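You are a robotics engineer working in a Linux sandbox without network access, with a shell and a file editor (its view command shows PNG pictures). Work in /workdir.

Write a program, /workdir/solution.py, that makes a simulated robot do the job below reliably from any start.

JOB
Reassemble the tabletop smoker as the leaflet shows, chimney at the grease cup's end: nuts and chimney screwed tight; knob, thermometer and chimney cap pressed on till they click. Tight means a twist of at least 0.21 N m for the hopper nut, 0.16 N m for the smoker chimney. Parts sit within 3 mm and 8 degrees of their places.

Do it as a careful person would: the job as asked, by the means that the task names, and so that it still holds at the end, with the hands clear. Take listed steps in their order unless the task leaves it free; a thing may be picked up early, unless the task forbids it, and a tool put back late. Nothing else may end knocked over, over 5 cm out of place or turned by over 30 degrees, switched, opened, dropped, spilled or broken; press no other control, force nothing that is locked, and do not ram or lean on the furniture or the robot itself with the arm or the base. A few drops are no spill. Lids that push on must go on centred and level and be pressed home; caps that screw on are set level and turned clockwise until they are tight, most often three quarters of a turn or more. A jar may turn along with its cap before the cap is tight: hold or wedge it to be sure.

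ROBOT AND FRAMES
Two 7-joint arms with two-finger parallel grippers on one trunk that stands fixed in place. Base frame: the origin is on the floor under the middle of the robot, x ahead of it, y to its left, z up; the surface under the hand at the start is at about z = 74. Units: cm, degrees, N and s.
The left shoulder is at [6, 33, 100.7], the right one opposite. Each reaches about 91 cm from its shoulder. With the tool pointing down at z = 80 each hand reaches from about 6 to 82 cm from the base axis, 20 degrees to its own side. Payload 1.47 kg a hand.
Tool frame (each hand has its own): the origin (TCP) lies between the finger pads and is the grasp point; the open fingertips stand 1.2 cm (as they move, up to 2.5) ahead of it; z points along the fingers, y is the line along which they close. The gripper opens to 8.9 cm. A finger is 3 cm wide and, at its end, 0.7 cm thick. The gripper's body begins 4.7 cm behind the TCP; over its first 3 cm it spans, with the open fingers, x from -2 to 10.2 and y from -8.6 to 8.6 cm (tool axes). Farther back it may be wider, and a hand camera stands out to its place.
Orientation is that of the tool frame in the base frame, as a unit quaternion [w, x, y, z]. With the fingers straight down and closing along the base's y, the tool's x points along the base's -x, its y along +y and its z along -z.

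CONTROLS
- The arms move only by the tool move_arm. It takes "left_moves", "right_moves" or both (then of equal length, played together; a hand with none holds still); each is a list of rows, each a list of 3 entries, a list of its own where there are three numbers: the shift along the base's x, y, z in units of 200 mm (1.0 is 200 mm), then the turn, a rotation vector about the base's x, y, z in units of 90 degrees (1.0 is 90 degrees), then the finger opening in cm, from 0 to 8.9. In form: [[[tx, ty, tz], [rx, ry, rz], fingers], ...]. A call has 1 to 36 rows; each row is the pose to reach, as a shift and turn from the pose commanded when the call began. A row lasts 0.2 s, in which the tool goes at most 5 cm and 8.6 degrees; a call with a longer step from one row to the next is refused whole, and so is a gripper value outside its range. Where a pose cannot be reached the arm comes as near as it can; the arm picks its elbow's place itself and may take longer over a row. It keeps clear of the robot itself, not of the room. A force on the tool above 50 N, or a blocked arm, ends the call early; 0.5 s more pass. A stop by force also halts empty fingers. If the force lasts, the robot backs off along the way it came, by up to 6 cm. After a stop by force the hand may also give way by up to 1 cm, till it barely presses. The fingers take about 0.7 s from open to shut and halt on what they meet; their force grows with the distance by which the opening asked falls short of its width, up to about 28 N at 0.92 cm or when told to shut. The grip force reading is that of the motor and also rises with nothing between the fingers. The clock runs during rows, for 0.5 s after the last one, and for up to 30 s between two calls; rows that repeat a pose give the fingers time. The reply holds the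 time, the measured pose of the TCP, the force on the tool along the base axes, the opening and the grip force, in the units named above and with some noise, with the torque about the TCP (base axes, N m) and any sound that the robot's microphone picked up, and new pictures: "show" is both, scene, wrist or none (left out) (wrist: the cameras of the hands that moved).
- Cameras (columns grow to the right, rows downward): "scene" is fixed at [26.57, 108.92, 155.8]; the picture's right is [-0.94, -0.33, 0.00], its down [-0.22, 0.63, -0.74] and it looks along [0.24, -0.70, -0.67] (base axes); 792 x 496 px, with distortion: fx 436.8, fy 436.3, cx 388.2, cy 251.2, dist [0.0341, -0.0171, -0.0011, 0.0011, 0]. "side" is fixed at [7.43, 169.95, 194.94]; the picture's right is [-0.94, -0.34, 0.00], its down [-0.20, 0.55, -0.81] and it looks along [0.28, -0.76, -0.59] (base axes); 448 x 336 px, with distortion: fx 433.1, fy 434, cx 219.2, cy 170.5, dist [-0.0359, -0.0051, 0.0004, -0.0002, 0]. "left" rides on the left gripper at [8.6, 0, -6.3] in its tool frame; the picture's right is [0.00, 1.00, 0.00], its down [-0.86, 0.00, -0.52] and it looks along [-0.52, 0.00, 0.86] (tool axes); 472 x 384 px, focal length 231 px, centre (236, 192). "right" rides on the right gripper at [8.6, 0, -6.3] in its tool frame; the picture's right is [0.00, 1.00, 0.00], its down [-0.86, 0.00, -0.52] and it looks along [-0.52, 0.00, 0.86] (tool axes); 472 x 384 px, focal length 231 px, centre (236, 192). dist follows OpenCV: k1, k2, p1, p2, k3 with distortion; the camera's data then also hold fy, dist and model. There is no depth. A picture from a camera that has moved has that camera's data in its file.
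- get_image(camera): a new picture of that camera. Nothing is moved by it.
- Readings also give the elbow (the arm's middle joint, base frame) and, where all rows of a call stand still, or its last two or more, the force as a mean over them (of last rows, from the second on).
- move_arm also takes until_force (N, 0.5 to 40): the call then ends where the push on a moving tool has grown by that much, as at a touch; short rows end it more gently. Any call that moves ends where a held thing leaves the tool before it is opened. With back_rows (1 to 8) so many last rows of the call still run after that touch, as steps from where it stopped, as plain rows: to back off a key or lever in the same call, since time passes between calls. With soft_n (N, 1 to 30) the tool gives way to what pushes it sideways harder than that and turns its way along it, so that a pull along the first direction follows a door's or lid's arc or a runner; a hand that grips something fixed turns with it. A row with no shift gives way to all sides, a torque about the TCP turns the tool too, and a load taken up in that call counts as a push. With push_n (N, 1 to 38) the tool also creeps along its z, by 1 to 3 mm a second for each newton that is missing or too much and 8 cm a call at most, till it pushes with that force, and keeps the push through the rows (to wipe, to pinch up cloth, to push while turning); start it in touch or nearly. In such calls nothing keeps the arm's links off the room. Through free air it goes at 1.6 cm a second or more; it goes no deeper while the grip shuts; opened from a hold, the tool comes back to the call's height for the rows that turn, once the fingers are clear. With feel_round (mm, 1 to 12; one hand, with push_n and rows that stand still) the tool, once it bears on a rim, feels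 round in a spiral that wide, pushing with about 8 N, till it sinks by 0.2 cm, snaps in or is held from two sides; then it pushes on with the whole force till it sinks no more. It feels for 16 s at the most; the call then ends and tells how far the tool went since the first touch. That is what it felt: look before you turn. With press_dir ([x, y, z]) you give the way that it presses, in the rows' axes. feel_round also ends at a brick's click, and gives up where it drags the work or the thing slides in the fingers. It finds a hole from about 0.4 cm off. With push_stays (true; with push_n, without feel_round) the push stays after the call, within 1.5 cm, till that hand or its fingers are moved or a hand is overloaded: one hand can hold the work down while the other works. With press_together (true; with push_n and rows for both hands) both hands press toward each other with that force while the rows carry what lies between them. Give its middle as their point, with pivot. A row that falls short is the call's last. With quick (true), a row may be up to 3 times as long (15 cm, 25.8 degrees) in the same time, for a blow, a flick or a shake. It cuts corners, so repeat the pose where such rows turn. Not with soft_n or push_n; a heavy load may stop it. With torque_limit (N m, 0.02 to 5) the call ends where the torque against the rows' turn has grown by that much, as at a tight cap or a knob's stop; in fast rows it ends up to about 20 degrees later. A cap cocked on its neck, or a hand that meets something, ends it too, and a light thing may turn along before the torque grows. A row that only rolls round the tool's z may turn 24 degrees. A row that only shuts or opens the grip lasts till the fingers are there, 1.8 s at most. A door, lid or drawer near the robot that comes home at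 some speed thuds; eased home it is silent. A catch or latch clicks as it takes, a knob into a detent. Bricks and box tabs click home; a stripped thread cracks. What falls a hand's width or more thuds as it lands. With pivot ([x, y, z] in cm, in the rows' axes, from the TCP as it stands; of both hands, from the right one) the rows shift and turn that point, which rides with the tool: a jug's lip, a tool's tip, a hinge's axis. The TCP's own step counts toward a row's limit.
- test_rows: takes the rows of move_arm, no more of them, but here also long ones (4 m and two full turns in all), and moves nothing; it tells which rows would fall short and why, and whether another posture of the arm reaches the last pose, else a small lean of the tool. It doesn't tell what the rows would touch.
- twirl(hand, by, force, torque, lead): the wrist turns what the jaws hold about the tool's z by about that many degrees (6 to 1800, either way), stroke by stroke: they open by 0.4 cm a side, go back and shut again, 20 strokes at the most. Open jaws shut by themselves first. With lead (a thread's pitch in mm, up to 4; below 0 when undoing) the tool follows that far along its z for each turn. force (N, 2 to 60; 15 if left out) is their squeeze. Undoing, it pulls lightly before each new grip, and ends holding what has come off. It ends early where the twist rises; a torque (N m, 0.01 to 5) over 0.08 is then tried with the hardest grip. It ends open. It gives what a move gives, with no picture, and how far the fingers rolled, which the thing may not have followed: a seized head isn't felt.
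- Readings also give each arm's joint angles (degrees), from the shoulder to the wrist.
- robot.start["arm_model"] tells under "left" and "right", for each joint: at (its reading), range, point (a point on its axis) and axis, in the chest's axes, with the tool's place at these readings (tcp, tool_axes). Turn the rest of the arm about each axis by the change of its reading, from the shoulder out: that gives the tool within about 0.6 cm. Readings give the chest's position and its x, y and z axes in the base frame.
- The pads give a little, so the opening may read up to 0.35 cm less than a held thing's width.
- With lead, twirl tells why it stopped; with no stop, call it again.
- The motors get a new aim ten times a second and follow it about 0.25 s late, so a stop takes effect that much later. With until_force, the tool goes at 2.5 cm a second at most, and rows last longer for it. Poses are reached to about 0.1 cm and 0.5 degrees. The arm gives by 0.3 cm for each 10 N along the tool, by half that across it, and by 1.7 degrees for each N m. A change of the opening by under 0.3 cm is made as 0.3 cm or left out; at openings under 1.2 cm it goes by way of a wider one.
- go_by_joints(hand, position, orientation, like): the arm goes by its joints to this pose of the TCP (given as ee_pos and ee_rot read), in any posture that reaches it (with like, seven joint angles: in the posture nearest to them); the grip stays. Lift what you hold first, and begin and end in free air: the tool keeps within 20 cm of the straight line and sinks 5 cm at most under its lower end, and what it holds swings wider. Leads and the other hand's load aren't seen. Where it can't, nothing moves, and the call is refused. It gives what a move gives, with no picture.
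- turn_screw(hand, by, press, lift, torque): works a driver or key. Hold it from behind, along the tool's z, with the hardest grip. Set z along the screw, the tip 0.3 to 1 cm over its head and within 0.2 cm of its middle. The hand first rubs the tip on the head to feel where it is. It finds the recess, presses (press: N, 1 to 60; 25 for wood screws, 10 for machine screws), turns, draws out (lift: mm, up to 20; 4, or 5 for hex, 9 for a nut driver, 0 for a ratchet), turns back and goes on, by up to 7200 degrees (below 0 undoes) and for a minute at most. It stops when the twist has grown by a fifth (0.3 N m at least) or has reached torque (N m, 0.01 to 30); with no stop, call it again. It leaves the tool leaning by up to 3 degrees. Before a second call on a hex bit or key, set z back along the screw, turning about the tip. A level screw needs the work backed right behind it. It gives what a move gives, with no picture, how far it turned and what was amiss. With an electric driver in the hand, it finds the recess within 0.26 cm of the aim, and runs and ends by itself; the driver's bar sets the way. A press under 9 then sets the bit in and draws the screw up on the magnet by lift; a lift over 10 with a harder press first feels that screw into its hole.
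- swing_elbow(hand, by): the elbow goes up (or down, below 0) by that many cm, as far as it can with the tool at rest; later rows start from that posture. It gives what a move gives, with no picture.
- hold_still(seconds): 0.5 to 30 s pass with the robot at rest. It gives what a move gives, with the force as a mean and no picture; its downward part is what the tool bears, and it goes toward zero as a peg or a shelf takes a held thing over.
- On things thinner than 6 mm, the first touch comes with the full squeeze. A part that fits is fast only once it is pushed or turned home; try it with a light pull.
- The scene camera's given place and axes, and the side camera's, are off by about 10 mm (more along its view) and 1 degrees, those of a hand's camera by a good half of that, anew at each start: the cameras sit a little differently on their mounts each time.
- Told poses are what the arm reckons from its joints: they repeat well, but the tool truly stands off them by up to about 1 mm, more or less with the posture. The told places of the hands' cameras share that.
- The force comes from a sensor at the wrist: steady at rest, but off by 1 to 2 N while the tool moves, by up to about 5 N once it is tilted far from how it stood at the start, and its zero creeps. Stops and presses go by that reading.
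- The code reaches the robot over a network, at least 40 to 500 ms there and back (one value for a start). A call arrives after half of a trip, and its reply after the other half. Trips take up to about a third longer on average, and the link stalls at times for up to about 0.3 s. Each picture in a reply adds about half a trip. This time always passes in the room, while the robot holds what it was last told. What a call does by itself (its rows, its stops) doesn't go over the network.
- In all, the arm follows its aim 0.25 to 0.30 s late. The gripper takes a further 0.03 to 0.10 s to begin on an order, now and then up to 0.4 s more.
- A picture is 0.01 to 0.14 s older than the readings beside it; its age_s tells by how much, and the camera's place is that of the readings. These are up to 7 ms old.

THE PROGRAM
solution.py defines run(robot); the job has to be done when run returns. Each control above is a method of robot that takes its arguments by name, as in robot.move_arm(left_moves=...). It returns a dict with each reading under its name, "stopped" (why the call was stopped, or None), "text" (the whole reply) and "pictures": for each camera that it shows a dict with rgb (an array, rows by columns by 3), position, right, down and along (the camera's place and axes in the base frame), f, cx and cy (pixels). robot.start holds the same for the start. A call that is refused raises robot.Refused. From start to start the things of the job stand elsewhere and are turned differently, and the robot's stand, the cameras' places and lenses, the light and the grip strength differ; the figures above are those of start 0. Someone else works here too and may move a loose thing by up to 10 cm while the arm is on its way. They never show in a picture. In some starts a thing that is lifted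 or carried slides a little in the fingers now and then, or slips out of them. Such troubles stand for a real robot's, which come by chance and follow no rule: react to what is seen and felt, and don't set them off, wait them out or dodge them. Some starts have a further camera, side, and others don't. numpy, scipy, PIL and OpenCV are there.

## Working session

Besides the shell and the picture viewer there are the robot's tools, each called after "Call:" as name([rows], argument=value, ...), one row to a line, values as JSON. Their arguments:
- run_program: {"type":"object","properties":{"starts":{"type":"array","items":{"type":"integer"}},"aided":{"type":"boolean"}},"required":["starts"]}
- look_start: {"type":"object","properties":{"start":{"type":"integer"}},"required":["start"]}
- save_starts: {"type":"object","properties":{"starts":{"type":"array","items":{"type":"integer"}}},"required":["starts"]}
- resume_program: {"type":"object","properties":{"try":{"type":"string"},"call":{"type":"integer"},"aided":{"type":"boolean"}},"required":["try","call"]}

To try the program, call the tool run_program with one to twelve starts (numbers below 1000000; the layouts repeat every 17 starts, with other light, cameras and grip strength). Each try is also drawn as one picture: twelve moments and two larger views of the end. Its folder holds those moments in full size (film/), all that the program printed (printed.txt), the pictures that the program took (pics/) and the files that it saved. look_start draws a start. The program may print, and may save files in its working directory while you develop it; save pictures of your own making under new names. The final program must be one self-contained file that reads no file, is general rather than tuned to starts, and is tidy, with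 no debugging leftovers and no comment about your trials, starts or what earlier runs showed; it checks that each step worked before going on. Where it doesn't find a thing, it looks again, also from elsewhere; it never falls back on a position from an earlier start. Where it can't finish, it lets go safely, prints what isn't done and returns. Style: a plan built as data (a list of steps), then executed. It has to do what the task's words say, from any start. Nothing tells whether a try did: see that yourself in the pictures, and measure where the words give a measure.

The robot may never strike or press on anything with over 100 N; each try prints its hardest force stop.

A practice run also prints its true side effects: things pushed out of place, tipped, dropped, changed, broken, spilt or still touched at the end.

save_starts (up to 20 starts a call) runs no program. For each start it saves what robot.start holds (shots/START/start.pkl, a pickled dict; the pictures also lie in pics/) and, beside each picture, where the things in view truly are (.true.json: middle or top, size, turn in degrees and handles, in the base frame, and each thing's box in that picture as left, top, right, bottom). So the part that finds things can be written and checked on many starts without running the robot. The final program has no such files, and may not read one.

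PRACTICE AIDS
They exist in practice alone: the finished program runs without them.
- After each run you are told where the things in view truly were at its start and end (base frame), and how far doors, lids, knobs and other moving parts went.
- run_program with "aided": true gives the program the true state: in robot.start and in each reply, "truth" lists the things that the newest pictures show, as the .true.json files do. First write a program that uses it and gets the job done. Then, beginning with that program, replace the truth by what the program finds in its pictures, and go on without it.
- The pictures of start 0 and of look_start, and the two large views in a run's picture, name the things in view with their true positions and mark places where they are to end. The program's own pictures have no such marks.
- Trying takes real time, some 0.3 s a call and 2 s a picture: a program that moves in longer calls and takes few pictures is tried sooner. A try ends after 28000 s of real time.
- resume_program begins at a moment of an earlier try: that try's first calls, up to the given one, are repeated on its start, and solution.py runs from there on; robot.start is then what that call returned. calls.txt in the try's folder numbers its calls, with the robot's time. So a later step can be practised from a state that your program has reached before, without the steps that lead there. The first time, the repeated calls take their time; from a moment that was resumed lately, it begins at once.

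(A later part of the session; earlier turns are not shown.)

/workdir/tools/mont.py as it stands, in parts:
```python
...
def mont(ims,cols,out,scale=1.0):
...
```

View /workdir/v/a.png

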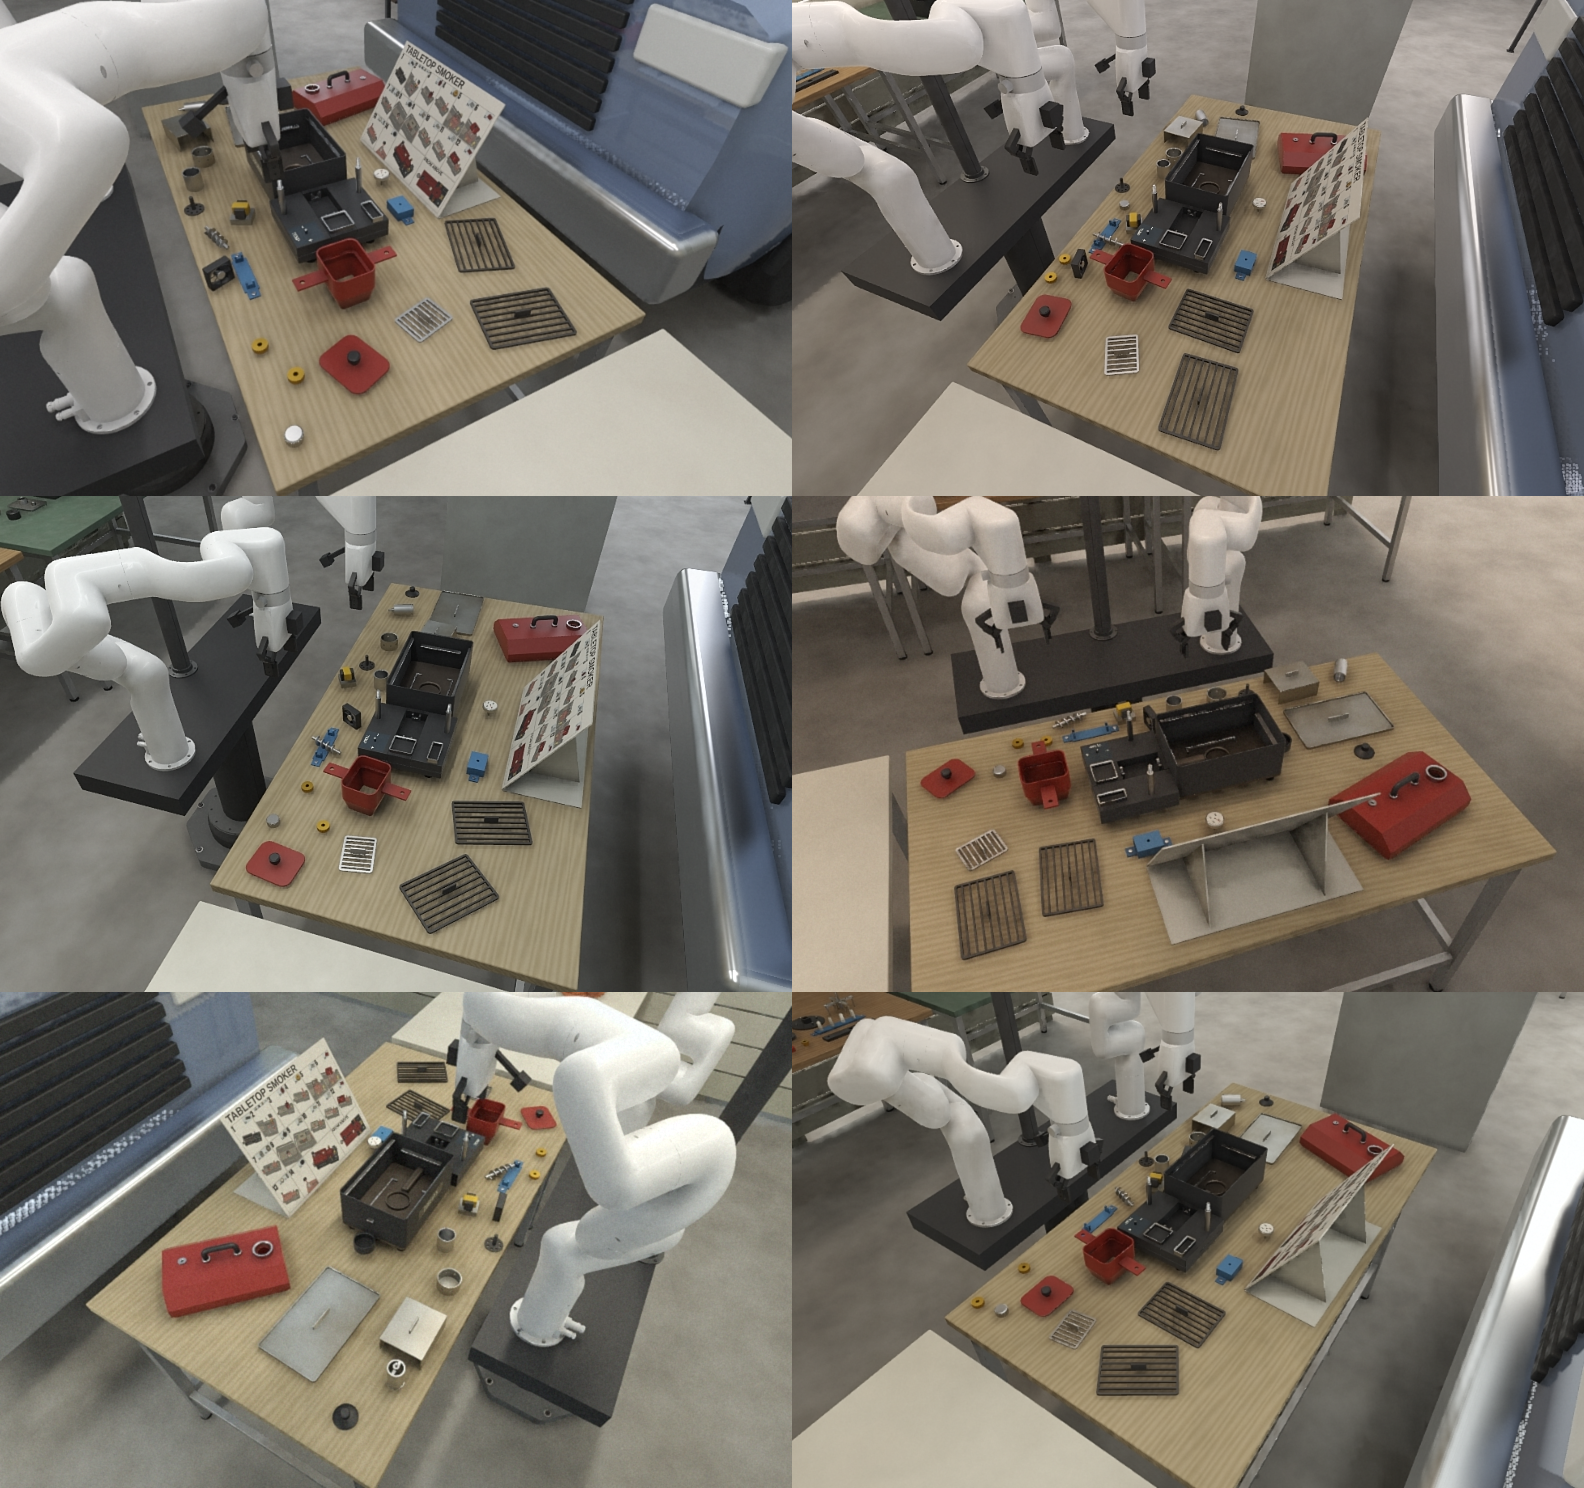

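View /workdir/v/b.png

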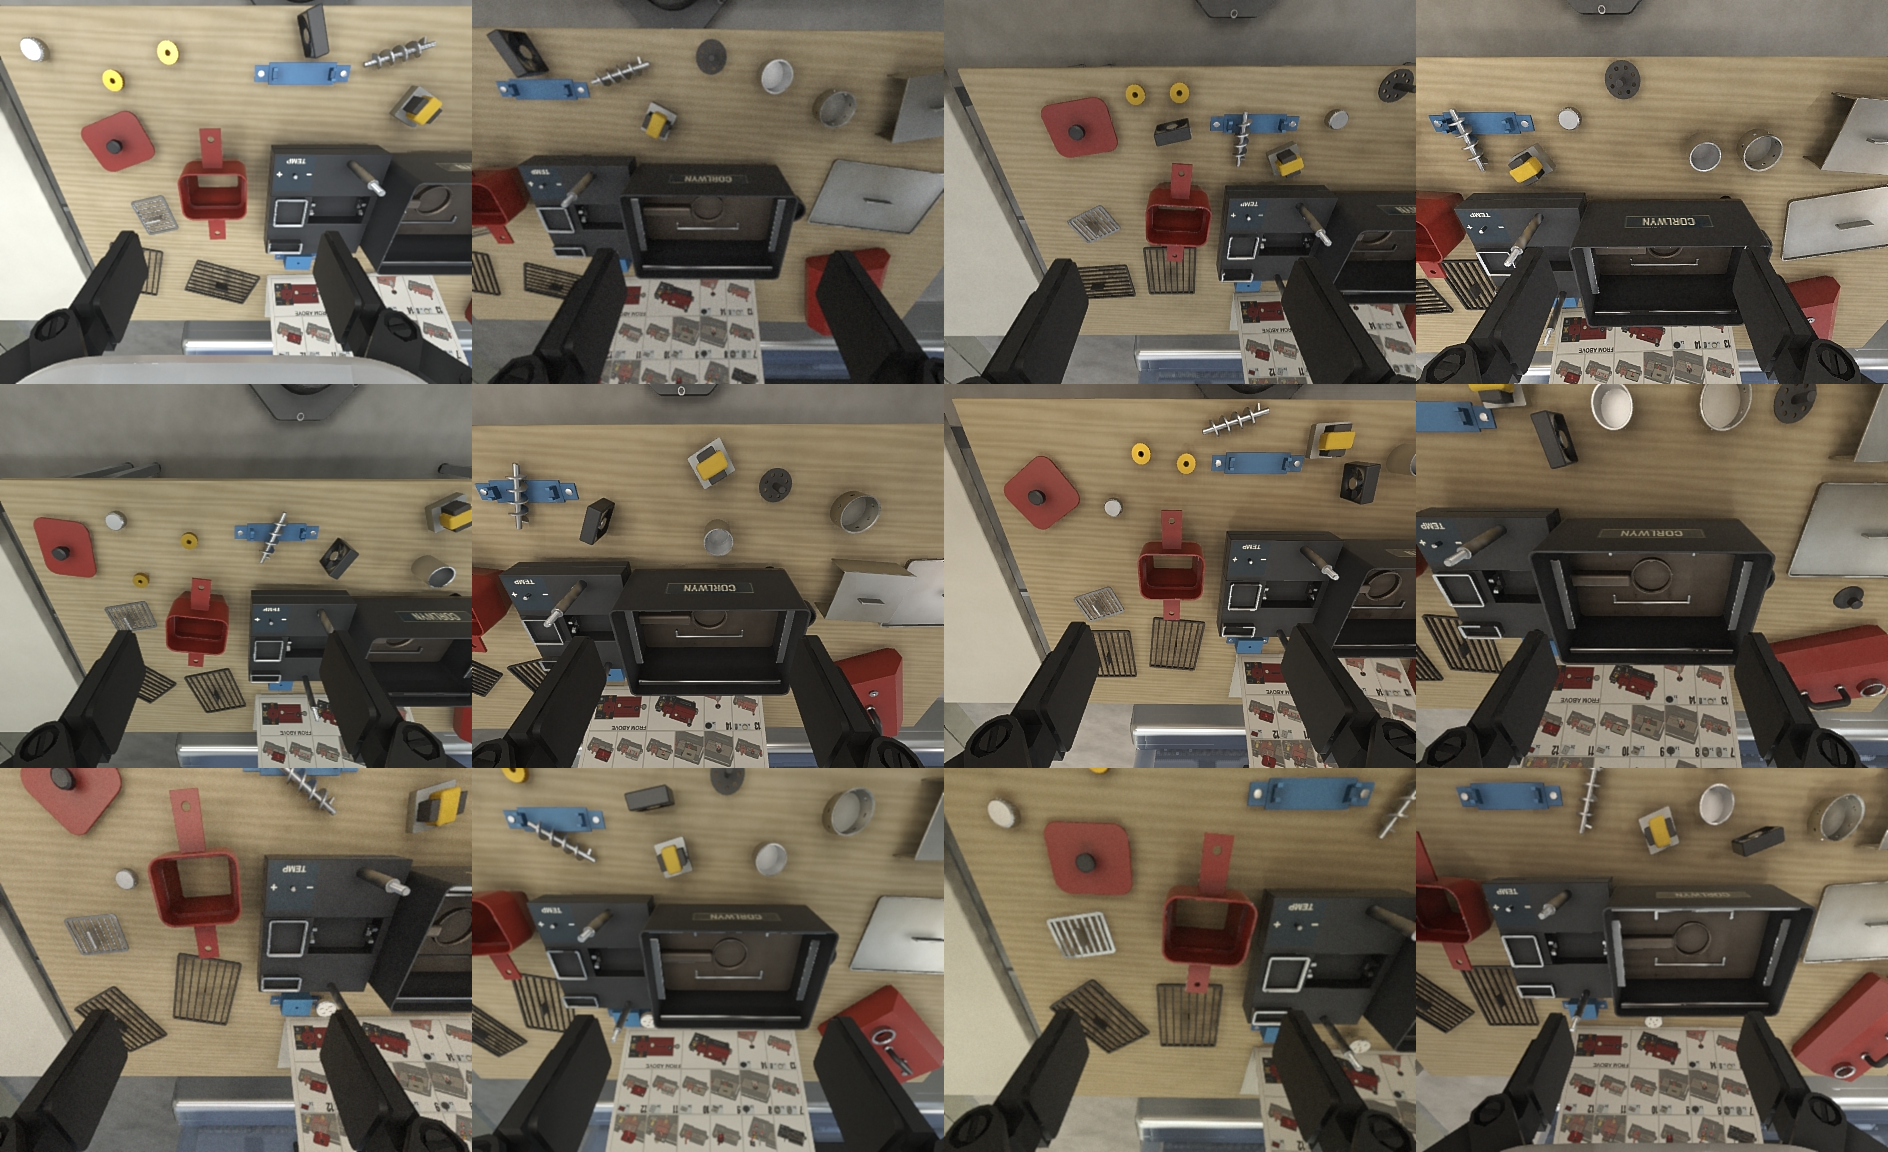

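```bash
cd /workdir; mkdir -p dev; cat > dev/lib0.py <<'E'
import numpy as np, cv2, pickle, time
from scipy.spatial.transform import Rotation as Rot
def q2R(q): return Rot.from_quat([q[1],q[2],q[3],q[0]]).as_matrix()
def R2q(R):
    x,y,z,w=Rot.from_matrix(R).as_quat(); return [float(w),float(x),float(y),float(z)]
def rz(a): return Rot.from_euler('z',a,degrees=True).as_matrix()
def ry(a): return Rot.from_euler('y',a,degrees=True).as_matrix()
def rx(a): return Rot.from_euler('x',a,degrees=True).as_matrix()
DOWN=np.diag([-1.,1,-1])
CAMP=np.array([8.6,0,-6.3]); 
CAMR=np.array([[0,1,0],[-0.855,0,-0.5185],[-0.5185,0,0.855]]).T
class Arm:
    def __init__(s,robot,hand):
        s.r=robot; s.h=hand; s.upd(robot.start); s.open=8.9; s.shots=[]
    def upd(s,d):
        s.d=d; s.p=np.array(d[s.h+'_ee_pos'],float); s.R=q2R(d[s.h+'_ee_rot'])
    def rows(s,p,R,op=None,step=4.5,ang=8):
        if op is not None: s.open=op
        dp=np.array(p,float)-s.p; rv=Rot.from_matrix(R@s.R.T).as_rotvec(degrees=True)
        n=int(max(1,np.ceil(np.linalg.norm(dp)/step),np.ceil(np.linalg.norm(rv)/ang)))
        return [[list(dp*(i+1)/n/20),list(rv*(i+1)/n/90),s.open] for i in range(n)]
    def go(s,p,R=None,op=None,step=4.5,ang=8,**k):
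        R=s.R if R is None else R
        while True:
            rows=s.rows(p,R,op,step,ang)
            d=s.r.move_arm(**{s.h+'_moves':rows[:36]},**k); s.upd(d)
            if len(rows)<=36 or d['stopped']: return d
    def snap(s,tag=''):
        d=s.r.get_image(camera=s.h)
        pic=d['pictures'][s.h]
        s.shots.append(dict(tag=tag,hand=s.h,pic=pic,p=s.p,R=s.R,truth=d.get('truth')))
        return pic
    def look(s,target,dist,yaw=0,pitch=0,tag=''):
        # pitch: the camera axis' angle from straight down
        R=rz(yaw)@ry(-(pitch-31.2))@DOWN
        along=R@CAMR[:,2]
        c=np.array(target,float)-dist*along
        d=s.go(c-R@CAMP,R)
        err=np.linalg.norm(s.p-(c-R@CAMP))
        if d['stopped'] or err>0.5: print(tag,'err',err,d['stopped'])
        return s.snap(tag)
E
cat > dev/e1.py <<'E'
def run(robot):
    print(robot.start['text']); print(robot.start.keys()); print(robot.start.get('truth'))
    L=Arm(robot,'left'); R=Arm(robot,'right')
    R.go([35,-45,112])
    L.look([84,10,86],32,0,50,'leaf')
    print(L.d['text']); print(L.d.keys()); print(L.shots[-1]['truth'])
    L.look([84,10,86],24,0,50,'leaf')
    print(L.d['text'])
    pickle.dump(L.shots,open('shots.pkl','wb'))
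E
cat dev/lib0.py dev/e1.py > solution.py
```

```text
(no output)
```

Call:
run_program(starts=[0], aided=true)

```text
start 0: the program ran to its end; ended at 6 s after 5 calls; force stops 0; side effects: none; picture: runs/002_start0/film.png
truly, at the start (base frame, cm): pellet auger middle [47.4, -35.0, 75.2], turned 153.0 degrees; auger motor middle [38.9, 5.6, 76.3], turned -162.0 degrees; draft fan middle [34.5, 31.6, 76.8], turned -61.0 degrees; small pellet hopper middle [55.1, -21.6, 78.5], turned -97.0 degrees; hopper guard middle [60.6, -43.6, 75.2], turned 112.0 degrees; hopper cover middle [40.2, -46.1, 75.5], turned 168.0 degrees; fire pot middle [35.1, 40.3, 75.8], turned -143.0 degrees; burn plate middle [37.4, 24.5, 76.0], turned -95.0 degrees; heat baffle middle [36.5, 51.9, 77.1], turned -176.0 degrees; small drip pan middle [53.0, 56.6, 74.9], turned -86.0 degrees; half grate middle [78.4, -22.4, 75.2], turned -89.0 degrees; half grate middle [84.3, -40.6, 75.2], turned -60.0 degrees; grease cup middle [43.5, 14.3, 76.4], turned 67.0 degrees; smoker hood middle [87.6, 59.6, 79.5], turned 59.0 degrees; control knob middle [51.9, -45.6, 74.9], turned 175.0 degrees; hopper nut middle [38.8, -26.6, 74.7], turned -100.0 degrees
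truly, at the end (base frame, cm): pellet auger middle [47.4, -35.0, 75.2], turned 153.0 degrees; auger motor middle [38.9, 5.6, 76.3], turned -162.0 degrees; draft fan middle [34.5, 31.6, 76.8], turned -61.0 degrees; small pellet hopper middle [55.1, -21.6, 78.5], turned -97.0 degrees; hopper guard middle [60.6, -43.6, 75.2], turned 112.0 degrees; hopper cover middle [40.2, -46.1, 75.5], turned 168.0 degrees; fire pot middle [35.1, 40.3, 75.8], turned -143.0 degrees; burn plate middle [37.4, 24.5, 76.0], turned -95.0 degrees; heat baffle middle [36.5, 51.9, 77.1], turned -176.0 degrees; small drip pan middle [53.0, 56.6, 74.9], turned -86.0 degrees; half grate middle [78.4, -22.4, 75.2], turned -89.0 degrees; half grate middle [84.3, -40.6, 75.2], turned -60.0 degrees; grease cup middle [43.5, 14.3, 76.4], turned 67.0 degrees; smoker hood middle [87.6, 59.6, 79.5], turned 59.0 degrees; control knob middle [51.9, -45.6, 74.9], turned 175.0 degrees; hopper nut middle [38.8, -26.6, 74.7], turned -100.0 degrees
e': [11.0, 21.6, 9.1], 'yaw': -97.0, 'tilt': 0, 'foot_top_z': [74.0, 83.1]}, {'name': 'hopper guard', 'centre': [60.6, -43.6, 75.2], 'size': [9.4, 7.4, 2.4], 'yaw': 112.0, 'tilt': 0, 'foot_top_z': [74.0, 76.4]}, {'name': 'hopper cover', 'centre': [40.2, -46.1, 75.5], 'size': [11.2, 9.2, 3.1], 'yaw': 168.0, 'tilt': 0, 'foot_top_z': [74.0, 77.1]}, {'name': 'fire pot', 'centre': [35.1, 40.3, 75.8], 'size': [5.6, 5.6, 3.6], 'yaw': -143.0, 'tilt': 0, 'foot_top_z': [74.0, 77.6]}, {'name': 'burn plate', 'centre': [37.4, 24.5, 76.0], 'size': [4.9, 4.9, 4.0], 'yaw': -95.0, 'tilt': 0, 'foot_top_z': [74.0, 78.0]}, {'name': 'heat baffle', 'centre': [36.5, 51.9, 77.1], 'size': [12.0, 10.0, 6.3], 'yaw': -176.0, 'tilt': 0, 'foot_top_z': [74.0, 80.3]}, {'name': 'small drip pan', 'centre':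 [53.0, 56.6, 74.9], 'size': [25.3, 15.6, 1.9], 'yaw': -86.0, 'tilt': 0, 'foot_top_z': [74.0, 75.9]}, {'name': 'half grate', 'centre': [78.4, -22.4, 75.2], 'size': [12.6, 17.5, 2.4], 'yaw': -89.0, 'tilt': 0, 'foot_top_z': [74.0, 76.4]}, {'name': 'half grate', 'centre': [84.3, -40.6, 75.2], 'size': [12.6, 17.5, 2.4], 'yaw': -60.0, 'tilt': 0, 'foot_top_z': [74.0, 76.4]}, {'name': 'grease cup', 'centre': [43.5, 14.3, 76.4], 'size': [4.4, 4.4, 4.8], 'yaw': 67.0, 'tilt': 0, 'foot_top_z': [74.0, 78.8]}, {'name': 'smoker hood', 'centre': [87.6, 59.6, 79.5], 'size': [26.6, 18.6, 10.9], 'yaw': 59.0, 'tilt': 0, 'foot_top_z': [74.0, 84.9], 'handles': [[87.6, 59.6, 84.0]]}, {'name': 'control knob', 'centre': [51.9, -45.6, 74.9], 'size': [3.0, 3.0, 1.8], 'yaw': 175.0, 'tilt': 0, 'foot_top_z': [74.0, 75.8]}, {'name': 'hopper nut', 'centre': [38.8, -26.6, 74.7], 'size': [2.9, 2.9, 1.5], 'yaw': -100.0, 'tilt': 0, 'foot_top_z': [74.0, 75.5]}]
time_s: 5.6
left_ee_pos: [75.77, 9.87, 98.54]
left_ee_rot: [0.165, -0.001, 0.986, -0.002]
left_wrist_force: [0.4, -0.2, 1.3]
left_wrist_torque: [0.03, 0.1, 0.01]
left_opening: 8.88
left_gripper_force: 0.0
left_joint angles: [23.6, 42.3, -6.2, 59.5, -2.2, 60.4, -159.5]
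left_elbow: [27.81, 24.12, 118.8]
right_ee_pos: [34.95, -45.02, 112.01]
right_ee_rot: [0.0, 0.001, 1.0, 0.0]
right_wrist_force: [-0.1, 0.0, -0.1]
right_wrist_torque: [0.0, -0.01, -0.01]
right_opening: 8.88
right_gripper_force: 0.0
right_joint angles: [62.7, -59.2, -42.0, 116.1, -37.9, 110.4, -157.1]
right_elbow: [-1.5, -55.2, 119.0]
left joints allow a turn about the tool's z of: [20.0, -350.0]
chest position: [-0.02, -0.01, 100.71]
chest axes: [[1.0, 0.0, 0.0002], [0.0, 1.0, 0.0], [-0.0002, 0.0, 1.0]]
```

```bash
cd /workdir; find runs -type f | head -50; cat runs/002_start0/calls.txt; python3 -c "
import cv2,glob
from tools.mont import mont
mont([cv2.imread(f)[::-1,::-1] for f in sorted(glob.glob('runs/002_start0/pics/*left.png'))][-2:],2,'v/a.png',2)"
```

```text
runs/002_start0/film/05_6s.png
runs/002_start0/film/01_0s.png
runs/002_start0/film/03_6s.png
runs/002_start0/film/11_6s.png
runs/002_start0/film/04_6s.png
runs/002_start0/film/02_0s.png
runs/002_start0/film/00_0s.png
runs/002_start0/film/07_6s.png
runs/002_start0/film/10_6s.png
runs/002_start0/film/08_6s.png
runs/002_start0/film/09_6s.png
runs/002_start0/film/06_6s.png
runs/002_start0/calls.txt
runs/002_start0/solution.py
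runs/002_start0/printed.txt
runs/002_start0/shots.pkl
runs/002_start0/pics/000_scene.png
runs/002_start0/pics/000_left.json
runs/002_start0/pics/000_left.png
runs/002_start0/pics/003_left.json
runs/002_start0/pics/006_left.json
runs/002_start0/pics/000_scene.json
runs/002_start0/pics/006_left.png
runs/002_start0/pics/000_right.png
runs/002_start0/pics/000_side.json
runs/002_start0/pics/003_left.png
runs/002_start0/pics/000_right.json
runs/002_start0/pics/000_side.png
runs/002_start0/film.png
1 1.6 s move_arm
2 4.1 s move_arm
3 4.3 s get_image
4 5.6 s move_arm
5 5.9 s get_image
```

View /workdir/v/a.png

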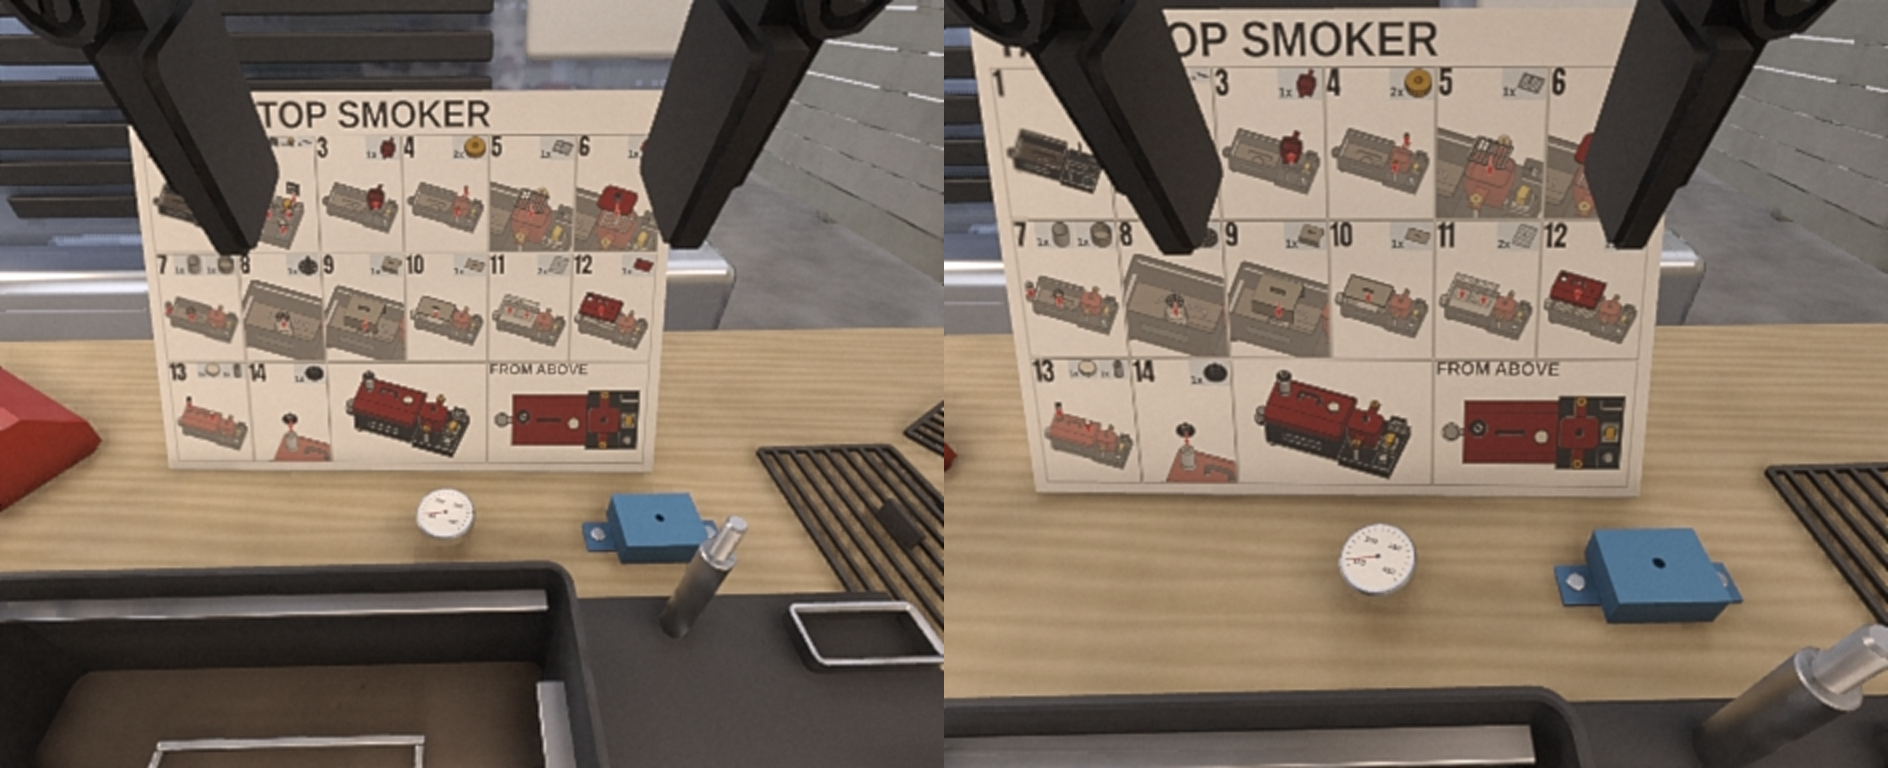

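View /workdir/runs/002_start0/film.png

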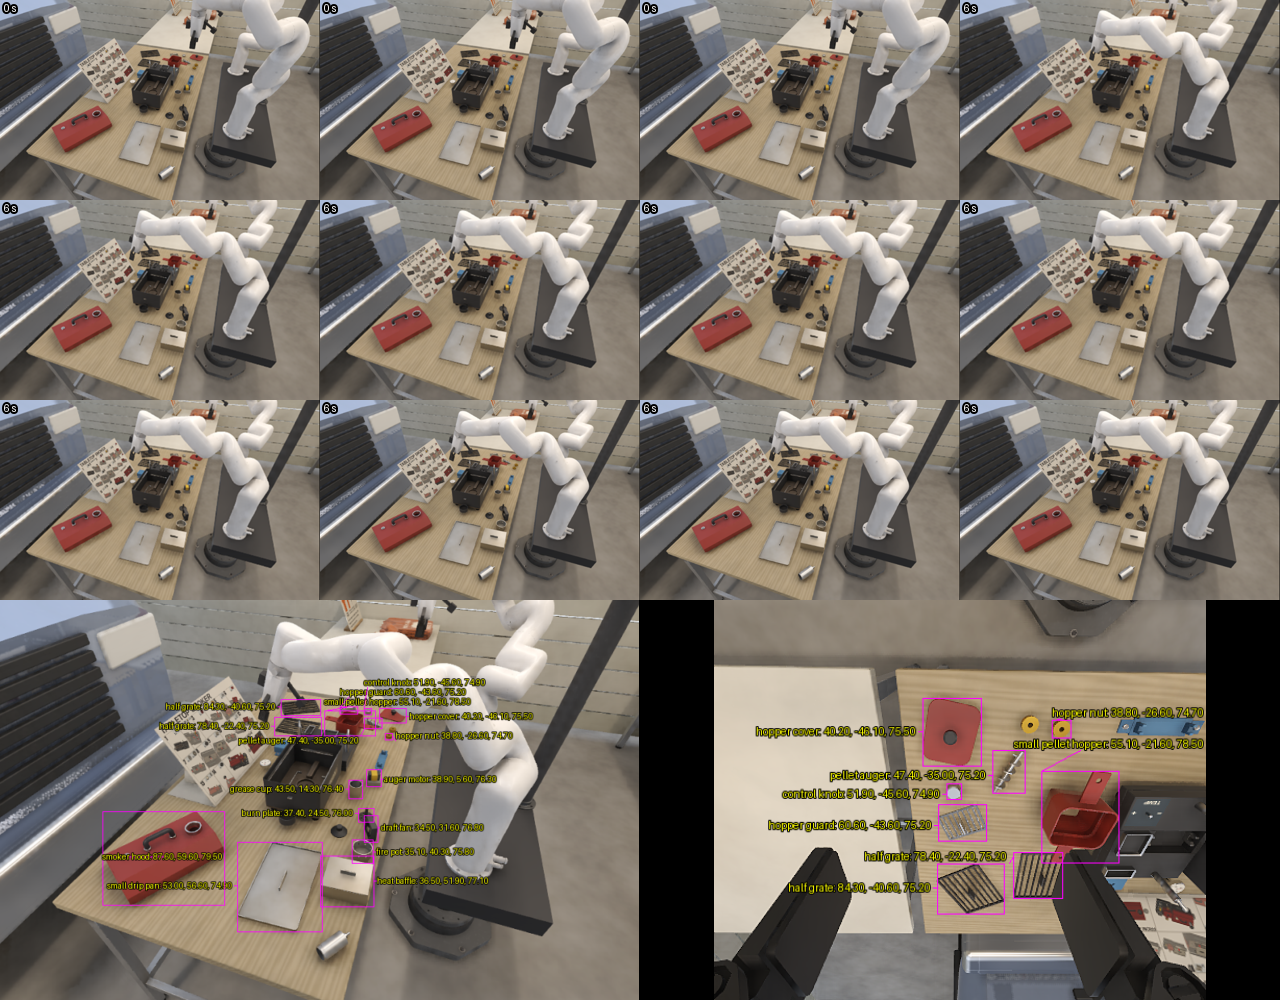

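```bash
cd /workdir; python3 -c "
import pickle,numpy as np
S=pickle.load(open('runs/002_start0/shots.pkl','rb'))
def ray(p,u,v): 
    u=471-u/2; v=383-v/2
    return p['along']+p['right']*(u-p['cx'])/p['f']+p['down']*(v-p['cy'])/p['f']
def tri(rs):
    A=sum(np.eye(3)-np.outer(d,d)/(d@d) for c,d in rs); b=sum((np.eye(3)-np.outer(d,d)/(d@d))@c for c,d in rs); return np.linalg.solve(A,b)
for a,b in [((168,467),(91,490)),((652,470),(696,494)),((487,360),(489,358)),((490,252),(492,220)),((490,135),(492,68)),((168,361),(86,358))]:
    print(tri([(S[0]['pic']['position'],ray(S[0]['pic'],*a)),(S[1]['pic']['position'],ray(S[1]['pic'],*b))]))
for (u,v) in [(168,467),(652,470)]:
    p=S[0]['pic']; r=ray(p,u,v); print(p['position']+r*(74.2-p['position'][2])/r[2])
import json
for s in range(17):
    t=json.load(open(f'shots/{s}/pics/000_scene.true.json'))['things']
    out=[]
    for th in t:
        if th['name'] in('smoker hood','half grate','small drip pan'):
            c=np.array(th['centre']); sh=np.array([6,33*np.sign(c[1]),100.7])
            out.append('%s %s %d r=%.0f'%(th['name'][-5:],c[:2],th['yaw'],np.linalg.norm((c-sh)[:2])))
    print(s,len(t),' | '.join(out), [ (th['name'],th['tilt']) for th in t if th['tilt']])
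"
```

```text
[85.4550495  36.12901398 74.93722937]
[84.72438207 -5.50425762 75.53796031]
[125.15527782   6.77421667  56.46856419]
[99.66859567  8.1476856  88.42405908]
[102.28907601   8.34204251  97.54853779]
[90.09976333 35.14554359 82.93504295]
[86.23174337 36.86698891 74.2       ]
[85.91303599 -6.24424532 74.2       ]
0 16 p pan [53.  56.6] -86 r=53 | grate [ 78.4 -22.4] -89 r=73 | grate [ 84.3 -40.6] -60 r=79 |  hood [87.6 59.6] 59 r=86 []
1 16 p pan [54.7 49.9] -98 r=52 | grate [ 83.8 -27.7] -21 r=78 | grate [ 78.9 -49.7] 75 r=75 |  hood [83.  50.4] 12 r=79 []
2 16 p pan [62.8 55.2] -79 r=61 | grate [ 80.9 -23.6] -90 r=75 | grate [ 85.1 -42.7] 5 r=80 |  hood [93.1 52.3] -163 r=89 [('pellet auger', 5)]
3 16 p pan [62.8 57.1] -89 r=62 | grate [ 89.9 -30.9] -74 r=84 | grate [ 84.5 -52. ] -45 r=81 |  hood [92.7 46.8] -157 r=88 [('pellet auger', 11)]
4 16 p pan [48.9 50.4] -90 r=46 | grate [ 75.6 -27.1] -97 r=70 | grate [ 79.3 -44.4] -89 r=74 |  hood [80.6 49.2] -73 r=76 []
5 16 p pan [47.9 57.4] -92 r=48 | grate [ 66.3 -23.3] -101 r=61 | grate [ 75.1 -42.8] -59 r=70 |  hood [74.5 57.9] 47 r=73 [('pellet auger', 7)]
6 16 p pan [53.4 44.7] -87 r=49 | grate [ 71.2 -32.5] -90 r=65 | grate [ 72.  -50.7] 124 r=68 |  hood [79.6 51.3] 160 r=76 []
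7 16 p pan [54.6 52.7] -88 r=52 | grate [ 76.3 -28.2] -97 r=70 | grate [ 82.4 -47.7] -19 r=78 |  hood [80.1 47.9] -177 r=76 []
8 16 p pan [57.7 50.3] -82 r=55 | grate [ 77.6 -26.7] -94 r=72 | grate [ 80.1 -46. ] -40 r=75 |  hood [84.2 49.8] -173 r=80 [('pellet auger', 12)]
9 16 p pan [50.4 48.3] -91 r=47 | grate [ 78.7 -25.4] -95 r=73 | grate [ 76.6 -42.4] -86 r=71 |  hood [75.9 57. ] 116 r=74 []
10 16 p pan [50.3 56.2] -95 r=50 | grate [ 74.4 -26.4] -89 r=69 | grate [ 71.8 -46.1] -133 r=67 |  hood [78.  53.6] 10 r=75 [('pellet auger', 11)]
11 16 p pan [58.  43.2] -90 r=53 | grate [ 74.8 -34.8] -88 r=69 | grate [ 80.7 -51.1] -92 r=77 |  hood [83.5 50.5] -55 r=79 []
12 16 p pan [62.2 54.9] -94 r=60 | grate [ 90.1 -22. ] -90 r=85 | grate [ 91.3 -41.1] 70 r=86 |  hood [89.1 57.4] -74 r=87 []
13 16 p pan [46.4 58.7] -95 r=48 | grate [ 71.3 -20.5] -180 r=66 | grate [ 75.4 -42.2] 173 r=70 |  hood [77.9 56.6] 37 r=76 [('pellet auger', 7)]
14 16 p pan [46.4 45. ] -82 r=42 | grate [ 61. -34.] -92 r=55 | grate [ 70.6 -51.8] 118 r=67 |  hood [73.9 48.9] -134 r=70 []
15 16 p pan [59.  54.8] -90 r=57 | grate [ 72.6 -37. ] -104 r=67 | grate [ 76.  -55.4] 87 r=73 |  hood [84.4 42.5] -60 r=79 [('pellet auger', 11)]
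16 16 p pan [60. 41.] -90 r=55 | grate [ 92.8 -38.1] -118 r=87 | grate [ 86.5 -58.6] 110 r=84 |  hood [87.3 45.1] 39 r=82 []
```

```bash
cd /workdir; cat > dev/lib0.py <<'E'
import numpy as np, cv2, pickle, time
from scipy.spatial.transform import Rotation as Rot
def q2R(q): return Rot.from_quat([q[1],q[2],q[3],q[0]]).as_matrix()
def R2q(R):
    x,y,z,w=Rot.from_matrix(R).as_quat(); return [float(w),float(x),float(y),float(z)]
def rz(a): return Rot.from_euler('z',a,degrees=True).as_matrix()
def ry(a): return Rot.from_euler('y',a,degrees=True).as_matrix()
def rx(a): return Rot.from_euler('x',a,degrees=True).as_matrix()
DOWN=np.diag([-1.,1,-1])
CAMP=np.array([8.6,0,-6.3]); 
CAMR=np.array([[0,1,0],[-0.855,0,-0.5185],[-0.5185,0,0.855]]).T
def ori(yaw,tilt): return rz(yaw)@ry(-tilt)@DOWN
class Arm:
    def __init__(s,robot,hand):
        s.r=robot; s.h=hand; s.upd(robot.start); s.open=8.9; s.shots=[]; s.yaw=0; s.tilt=0
    def upd(s,d):
        s.d=d; s.p=np.array(d[s.h+'_ee_pos'],float); s.R=q2R(d[s.h+'_ee_rot'])
    def go(s,p,yaw=None,tilt=None,op=None,step=4.5,ang=7.5,**k):
        yaw=s.yaw if yaw is None else yaw; tilt=s.tilt if tilt is None else tilt
        if op is not None: s.open=op
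        p=np.array(p,float); p0=s.p.copy()
        n=int(max(1,np.ceil(np.linalg.norm(p-p0)/step),np.ceil(np.hypot(yaw-s.yaw,tilt-s.tilt)/ang)))
        P=[(p0+(p-p0)*t,ori(s.yaw+(yaw-s.yaw)*t,s.tilt+(tilt-s.tilt)*t)) for t in np.arange(1,n+1)/n]
        s.yaw,s.tilt=yaw,tilt
        for i in range(0,n,36):
            prev=s.R
            rows=[[list((a-s.p)/20),list(Rot.from_matrix(B@s.R.T).as_rotvec(degrees=True)/90),s.open] for a,B in P[i:i+36]][:]
            # keep rotation vectors continuous
            d=s.r.move_arm(**{s.h+'_moves':rows},**k); s.upd(d)
        return d
    def snap(s,tag=''):
        d=s.r.get_image(camera=s.h)
        pic=d['pictures'][s.h]
        s.shots.append(dict(tag=tag,hand=s.h,pic=pic,p=s.p,R=s.R,j=s.d[s.h+'_joint angles']))
        return pic
    def look(s,target,dist,yaw=0,pitch=0,tag='',via=None):
        R=ori(yaw,pitch-31.2)
        along=R@CAMR[:,2]
        p=np.array(target,float)-dist*along-R@CAMP
        if via:
            if s.p[2]<via-1: s.go([s.p[0],s.p[1],via])
            s.go([p[0],p[1],max(via,p[2])],yaw,pitch-31.2)
        d=s.go(p,yaw,pitch-31.2)
        s.upd(s.r.hold_still(seconds=0.5))
        err=np.linalg.norm(s.p-p)
        if d['stopped'] or err>0.5: print(tag,'err',err,d['stopped'],s.d[s.h+'_joint angles'])
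        return s.snap(tag)
E
cat > dev/e1.py <<'E'
def run(robot):
    L=Arm(robot,'left'); R=Arm(robot,'right')
    R.go([35,-45,112],-90)
    L.go([50,25,112],90); L.go([60,25,110],180)
    for sl,ys in ((23,(32,25,18,11,4,-2)),(14,(-2,4,11,18,25,32)),(5,(32,22,12,2))):
        for y in ys:
            if sl>10: L.look([86+sl*.5,y,74.2+sl*.866],16,180,-60,'leaf')
            else: L.look([86+sl*.5,y,74.2+sl*.866],19,180,-35,'leaf')
    pickle.dump(L.shots,open('shots.pkl','wb'))
E
cat dev/lib0.py dev/e1.py > solution.py
```

```text
(no output)
```

Call:
run_program(starts=[0])

```text
start 0: the program crashed; ended at 51 s after 43 calls; force stops 2, the hardest at 50 N; side effects: none; picture: runs/003_start0/film.png
truly, at the start (base frame, cm): pellet auger middle [47.4, -35.0, 75.2], turned 153.0 degrees; auger motor middle [38.9, 5.6, 76.3], turned -162.0 degrees; draft fan middle [34.5, 31.6, 76.8], turned -61.0 degrees; small pellet hopper middle [55.1, -21.6, 78.5], turned -97.0 degrees; hopper guard middle [60.6, -43.6, 75.2], turned 112.0 degrees; hopper cover middle [40.2, -46.1, 75.5], turned 168.0 degrees; fire pot middle [35.1, 40.3, 75.8], turned -143.0 degrees; burn plate middle [37.4, 24.5, 76.0], turned -95.0 degrees; heat baffle middle [36.5, 51.9, 77.1], turned -176.0 degrees; small drip pan middle [53.0, 56.6, 74.9], turned -86.0 degrees; half grate middle [78.4, -22.4, 75.2], turned -89.0 degrees; half grate middle [84.3, -40.6, 75.2], turned -60.0 degrees; grease cup middle [43.5, 14.3, 76.4], turned 67.0 degrees; smoker hood middle [87.6, 59.6, 79.5], turned 59.0 degrees; control knob middle [51.9, -45.6, 74.9], turned 175.0 degrees; hopper nut middle [38.8, -26.6, 74.7], turned -100.0 degrees
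truly, at the end (base frame, cm): pellet auger middle [47.4, -35.0, 75.2], turned 153.0 degrees; auger motor middle [38.9, 5.6, 76.3], turned -162.0 degrees; draft fan middle [34.5, 31.6, 76.8], turned -61.0 degrees; small pellet hopper middle [55.1, -21.6, 78.5], turned -97.0 degrees; hopper guard middle [60.6, -43.6, 75.2], turned 112.0 degrees; hopper cover middle [40.2, -46.1, 75.5], turned 168.0 degrees; fire pot middle [35.1, 40.3, 75.8], turned -143.0 degrees; burn plate middle [37.4, 24.5, 76.0], turned -95.0 degrees; heat baffle middle [36.5, 51.9, 77.1], turned -176.0 degrees; small drip pan middle [53.0, 56.6, 74.9], turned -86.0 degrees; half grate middle [78.4, -22.4, 75.2], turned -89.0 degrees; half grate middle [84.3, -40.6, 75.2], turned -60.0 degrees; grease cup middle [43.5, 14.3, 76.4], turned 67.0 degrees; smoker hood middle [87.6, 59.6, 79.5], turned 59.0 degrees; control knob middle [51.9, -45.6, 74.9], turned 175.0 degrees; hopper nut middle [38.8, -26.6, 74.7], turned -100.0 degrees
94 stopped in row 6 (left hand): the arm was blocked (hand on something outside); the commanded pose is now the measured one [42.1, 101.0, -90.6, 52.8, 46.8, -12.7, 52.1]
leaf err 7.265001551615329 stopped in row 3 (left hand): the arm was blocked; the commanded pose is now the measured one [38.2, 105.8, -111.5, 41.5, 48.2, -0.1, 68.5]
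leaf err 13.522374592519922 stopped in row 2 (left hand): the arm was blocked; the commanded pose is now the measured one [39.3, 106.5, -112.4, 43.7, 48.2, 0.3, 69.6]
leaf err 11.647025296097071 stopped in row 2 (left hand): the arm was blocked; the commanded pose is now the measured one [39.9, 106.4, -111.4, 44.8, 48.4, -0.3, 68.7]
leaf err 12.052867142769816 stopped in row 3 (left hand): the arm was blocked; the commanded pose is now the measured one [43.3, 105.1, -102.5, 51.2, 49.5, -6.1, 60.9]
leaf err 13.810699546227335 stopped in row 2 (left hand): the arm was blocked (forearm on something outside); the commanded pose is now the measured one [45.0, 103.2, -94.6, 55.1, 48.8, -11.1, 55.1]
leaf err 12.327900203269527 stopped in row 4 (left hand): the force on the tool passed its limit at 50 N (the readings are from after the stop); the commanded pose is now the measured one [45.5, 95.9, -73.9, 66.2, 38.2, -29.1, 47.7]
leaf err 18.409790488785962 stopped in row 2 (left hand): the arm was blocked; the commanded pose is now the measured one [45.6, 95.5, -73.1, 66.9, 37.4, -29.7, 47.7]
leaf err 15.000296609693091 stopped in row 3 (left hand): the force on the tool passed its limit at 50 N (the readings are from after the stop); the commanded pose is now the measured one [45.9, 84.2, -62.4, 81.7, 19.2, -36.7, 51.2]
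Traceback (most recent call last):
  File "solution.py", line 55, in run
    else: L.look([86+sl*.5,y,74.2+sl*.866],19,180,-35,'leaf')
          ~~~~~~^^^^^^^^^^^^^^^^^^^^^^^^^^^^^^^^^^^^^^^^^^^^^
  File "solution.py", line 43, in look
    d=s.go(p,yaw,pitch-31.2)
  File "solution.py", line 29, in go
    d=s.r.move_arm(**{s.h+'_moves':rows},**k); s.upd(d)
Refused: row 1 steps farther than a row can; nothing moved
```

```bash
cd /workdir; python3 -c "
import cv2,glob,pickle
from tools.mont import mont
S=pickle.load(open(sorted(glob.glob('runs/*/shots.pkl'))[-1],'rb'))
mont([s['pic']['rgb'][:,:,::-1] for s in S],4,'v/a.png',1)"
```

```text
(no output)
```

View /workdir/v/a.png

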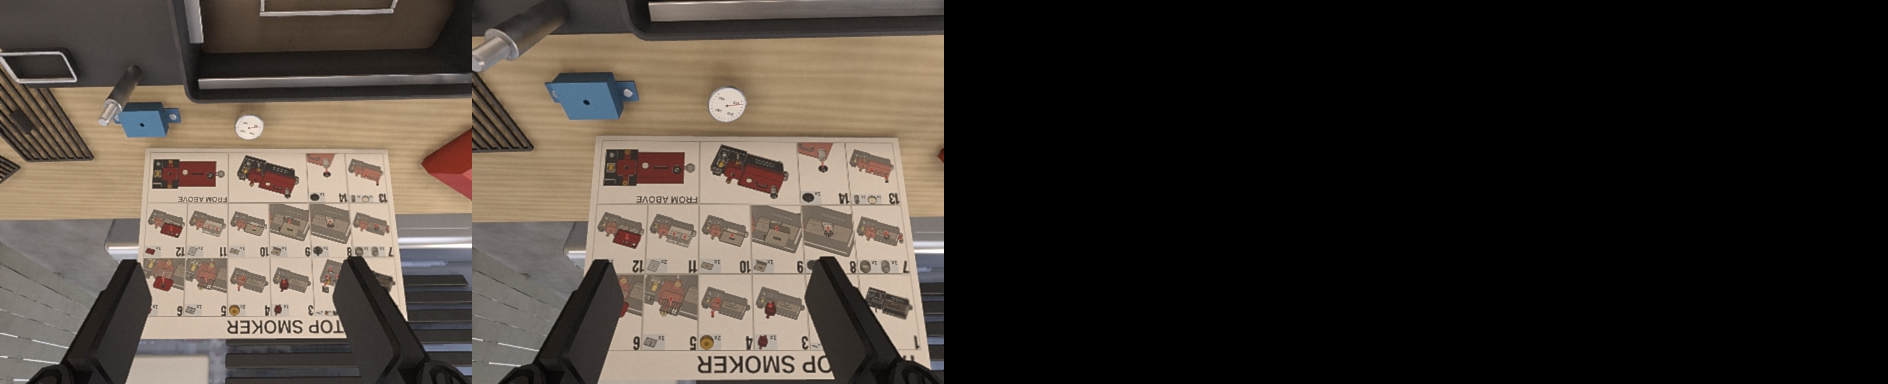

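```bash
cd /workdir; cat runs/003_start0/printed.txt | cut -c1-220 | head -4; python3 -c "
import cv2,glob,pickle
from tools.mont import mont
mont(sorted(glob.glob('runs/003_start0/pics/*left.png'))[1:9],4,'v/a.png',1)"
```

```text
leaf err 3.2736742462295743 stopped in row 13 (left hand): the arm was blocked; the commanded pose is now the measured one [4.5, 58.3, -4.7, 80.1, 2.2, -41.0, 2.6]
leaf err 7.344916200119675 stopped in row 2 (left hand): the arm was blocked; the commanded pose is now the measured one [4.9, 59.2, -5.3, 78.5, 3.3, -42.2, 1.8]
leaf err 14.962626990694563 stopped in row 2 (left hand): the arm was blocked (hand on something outside); the commanded pose is now the measured one [4.7, 58.4, -5.7, 78.2, 3.4, -42.4, 1.6]
leaf err 16.225961797488054 stopped in row 3 (left hand): the arm was blocked; the commanded pose is now the measured one [35.0, 83.2, -68.7, 73.3, 13.1, -39.4, 57.9]
```

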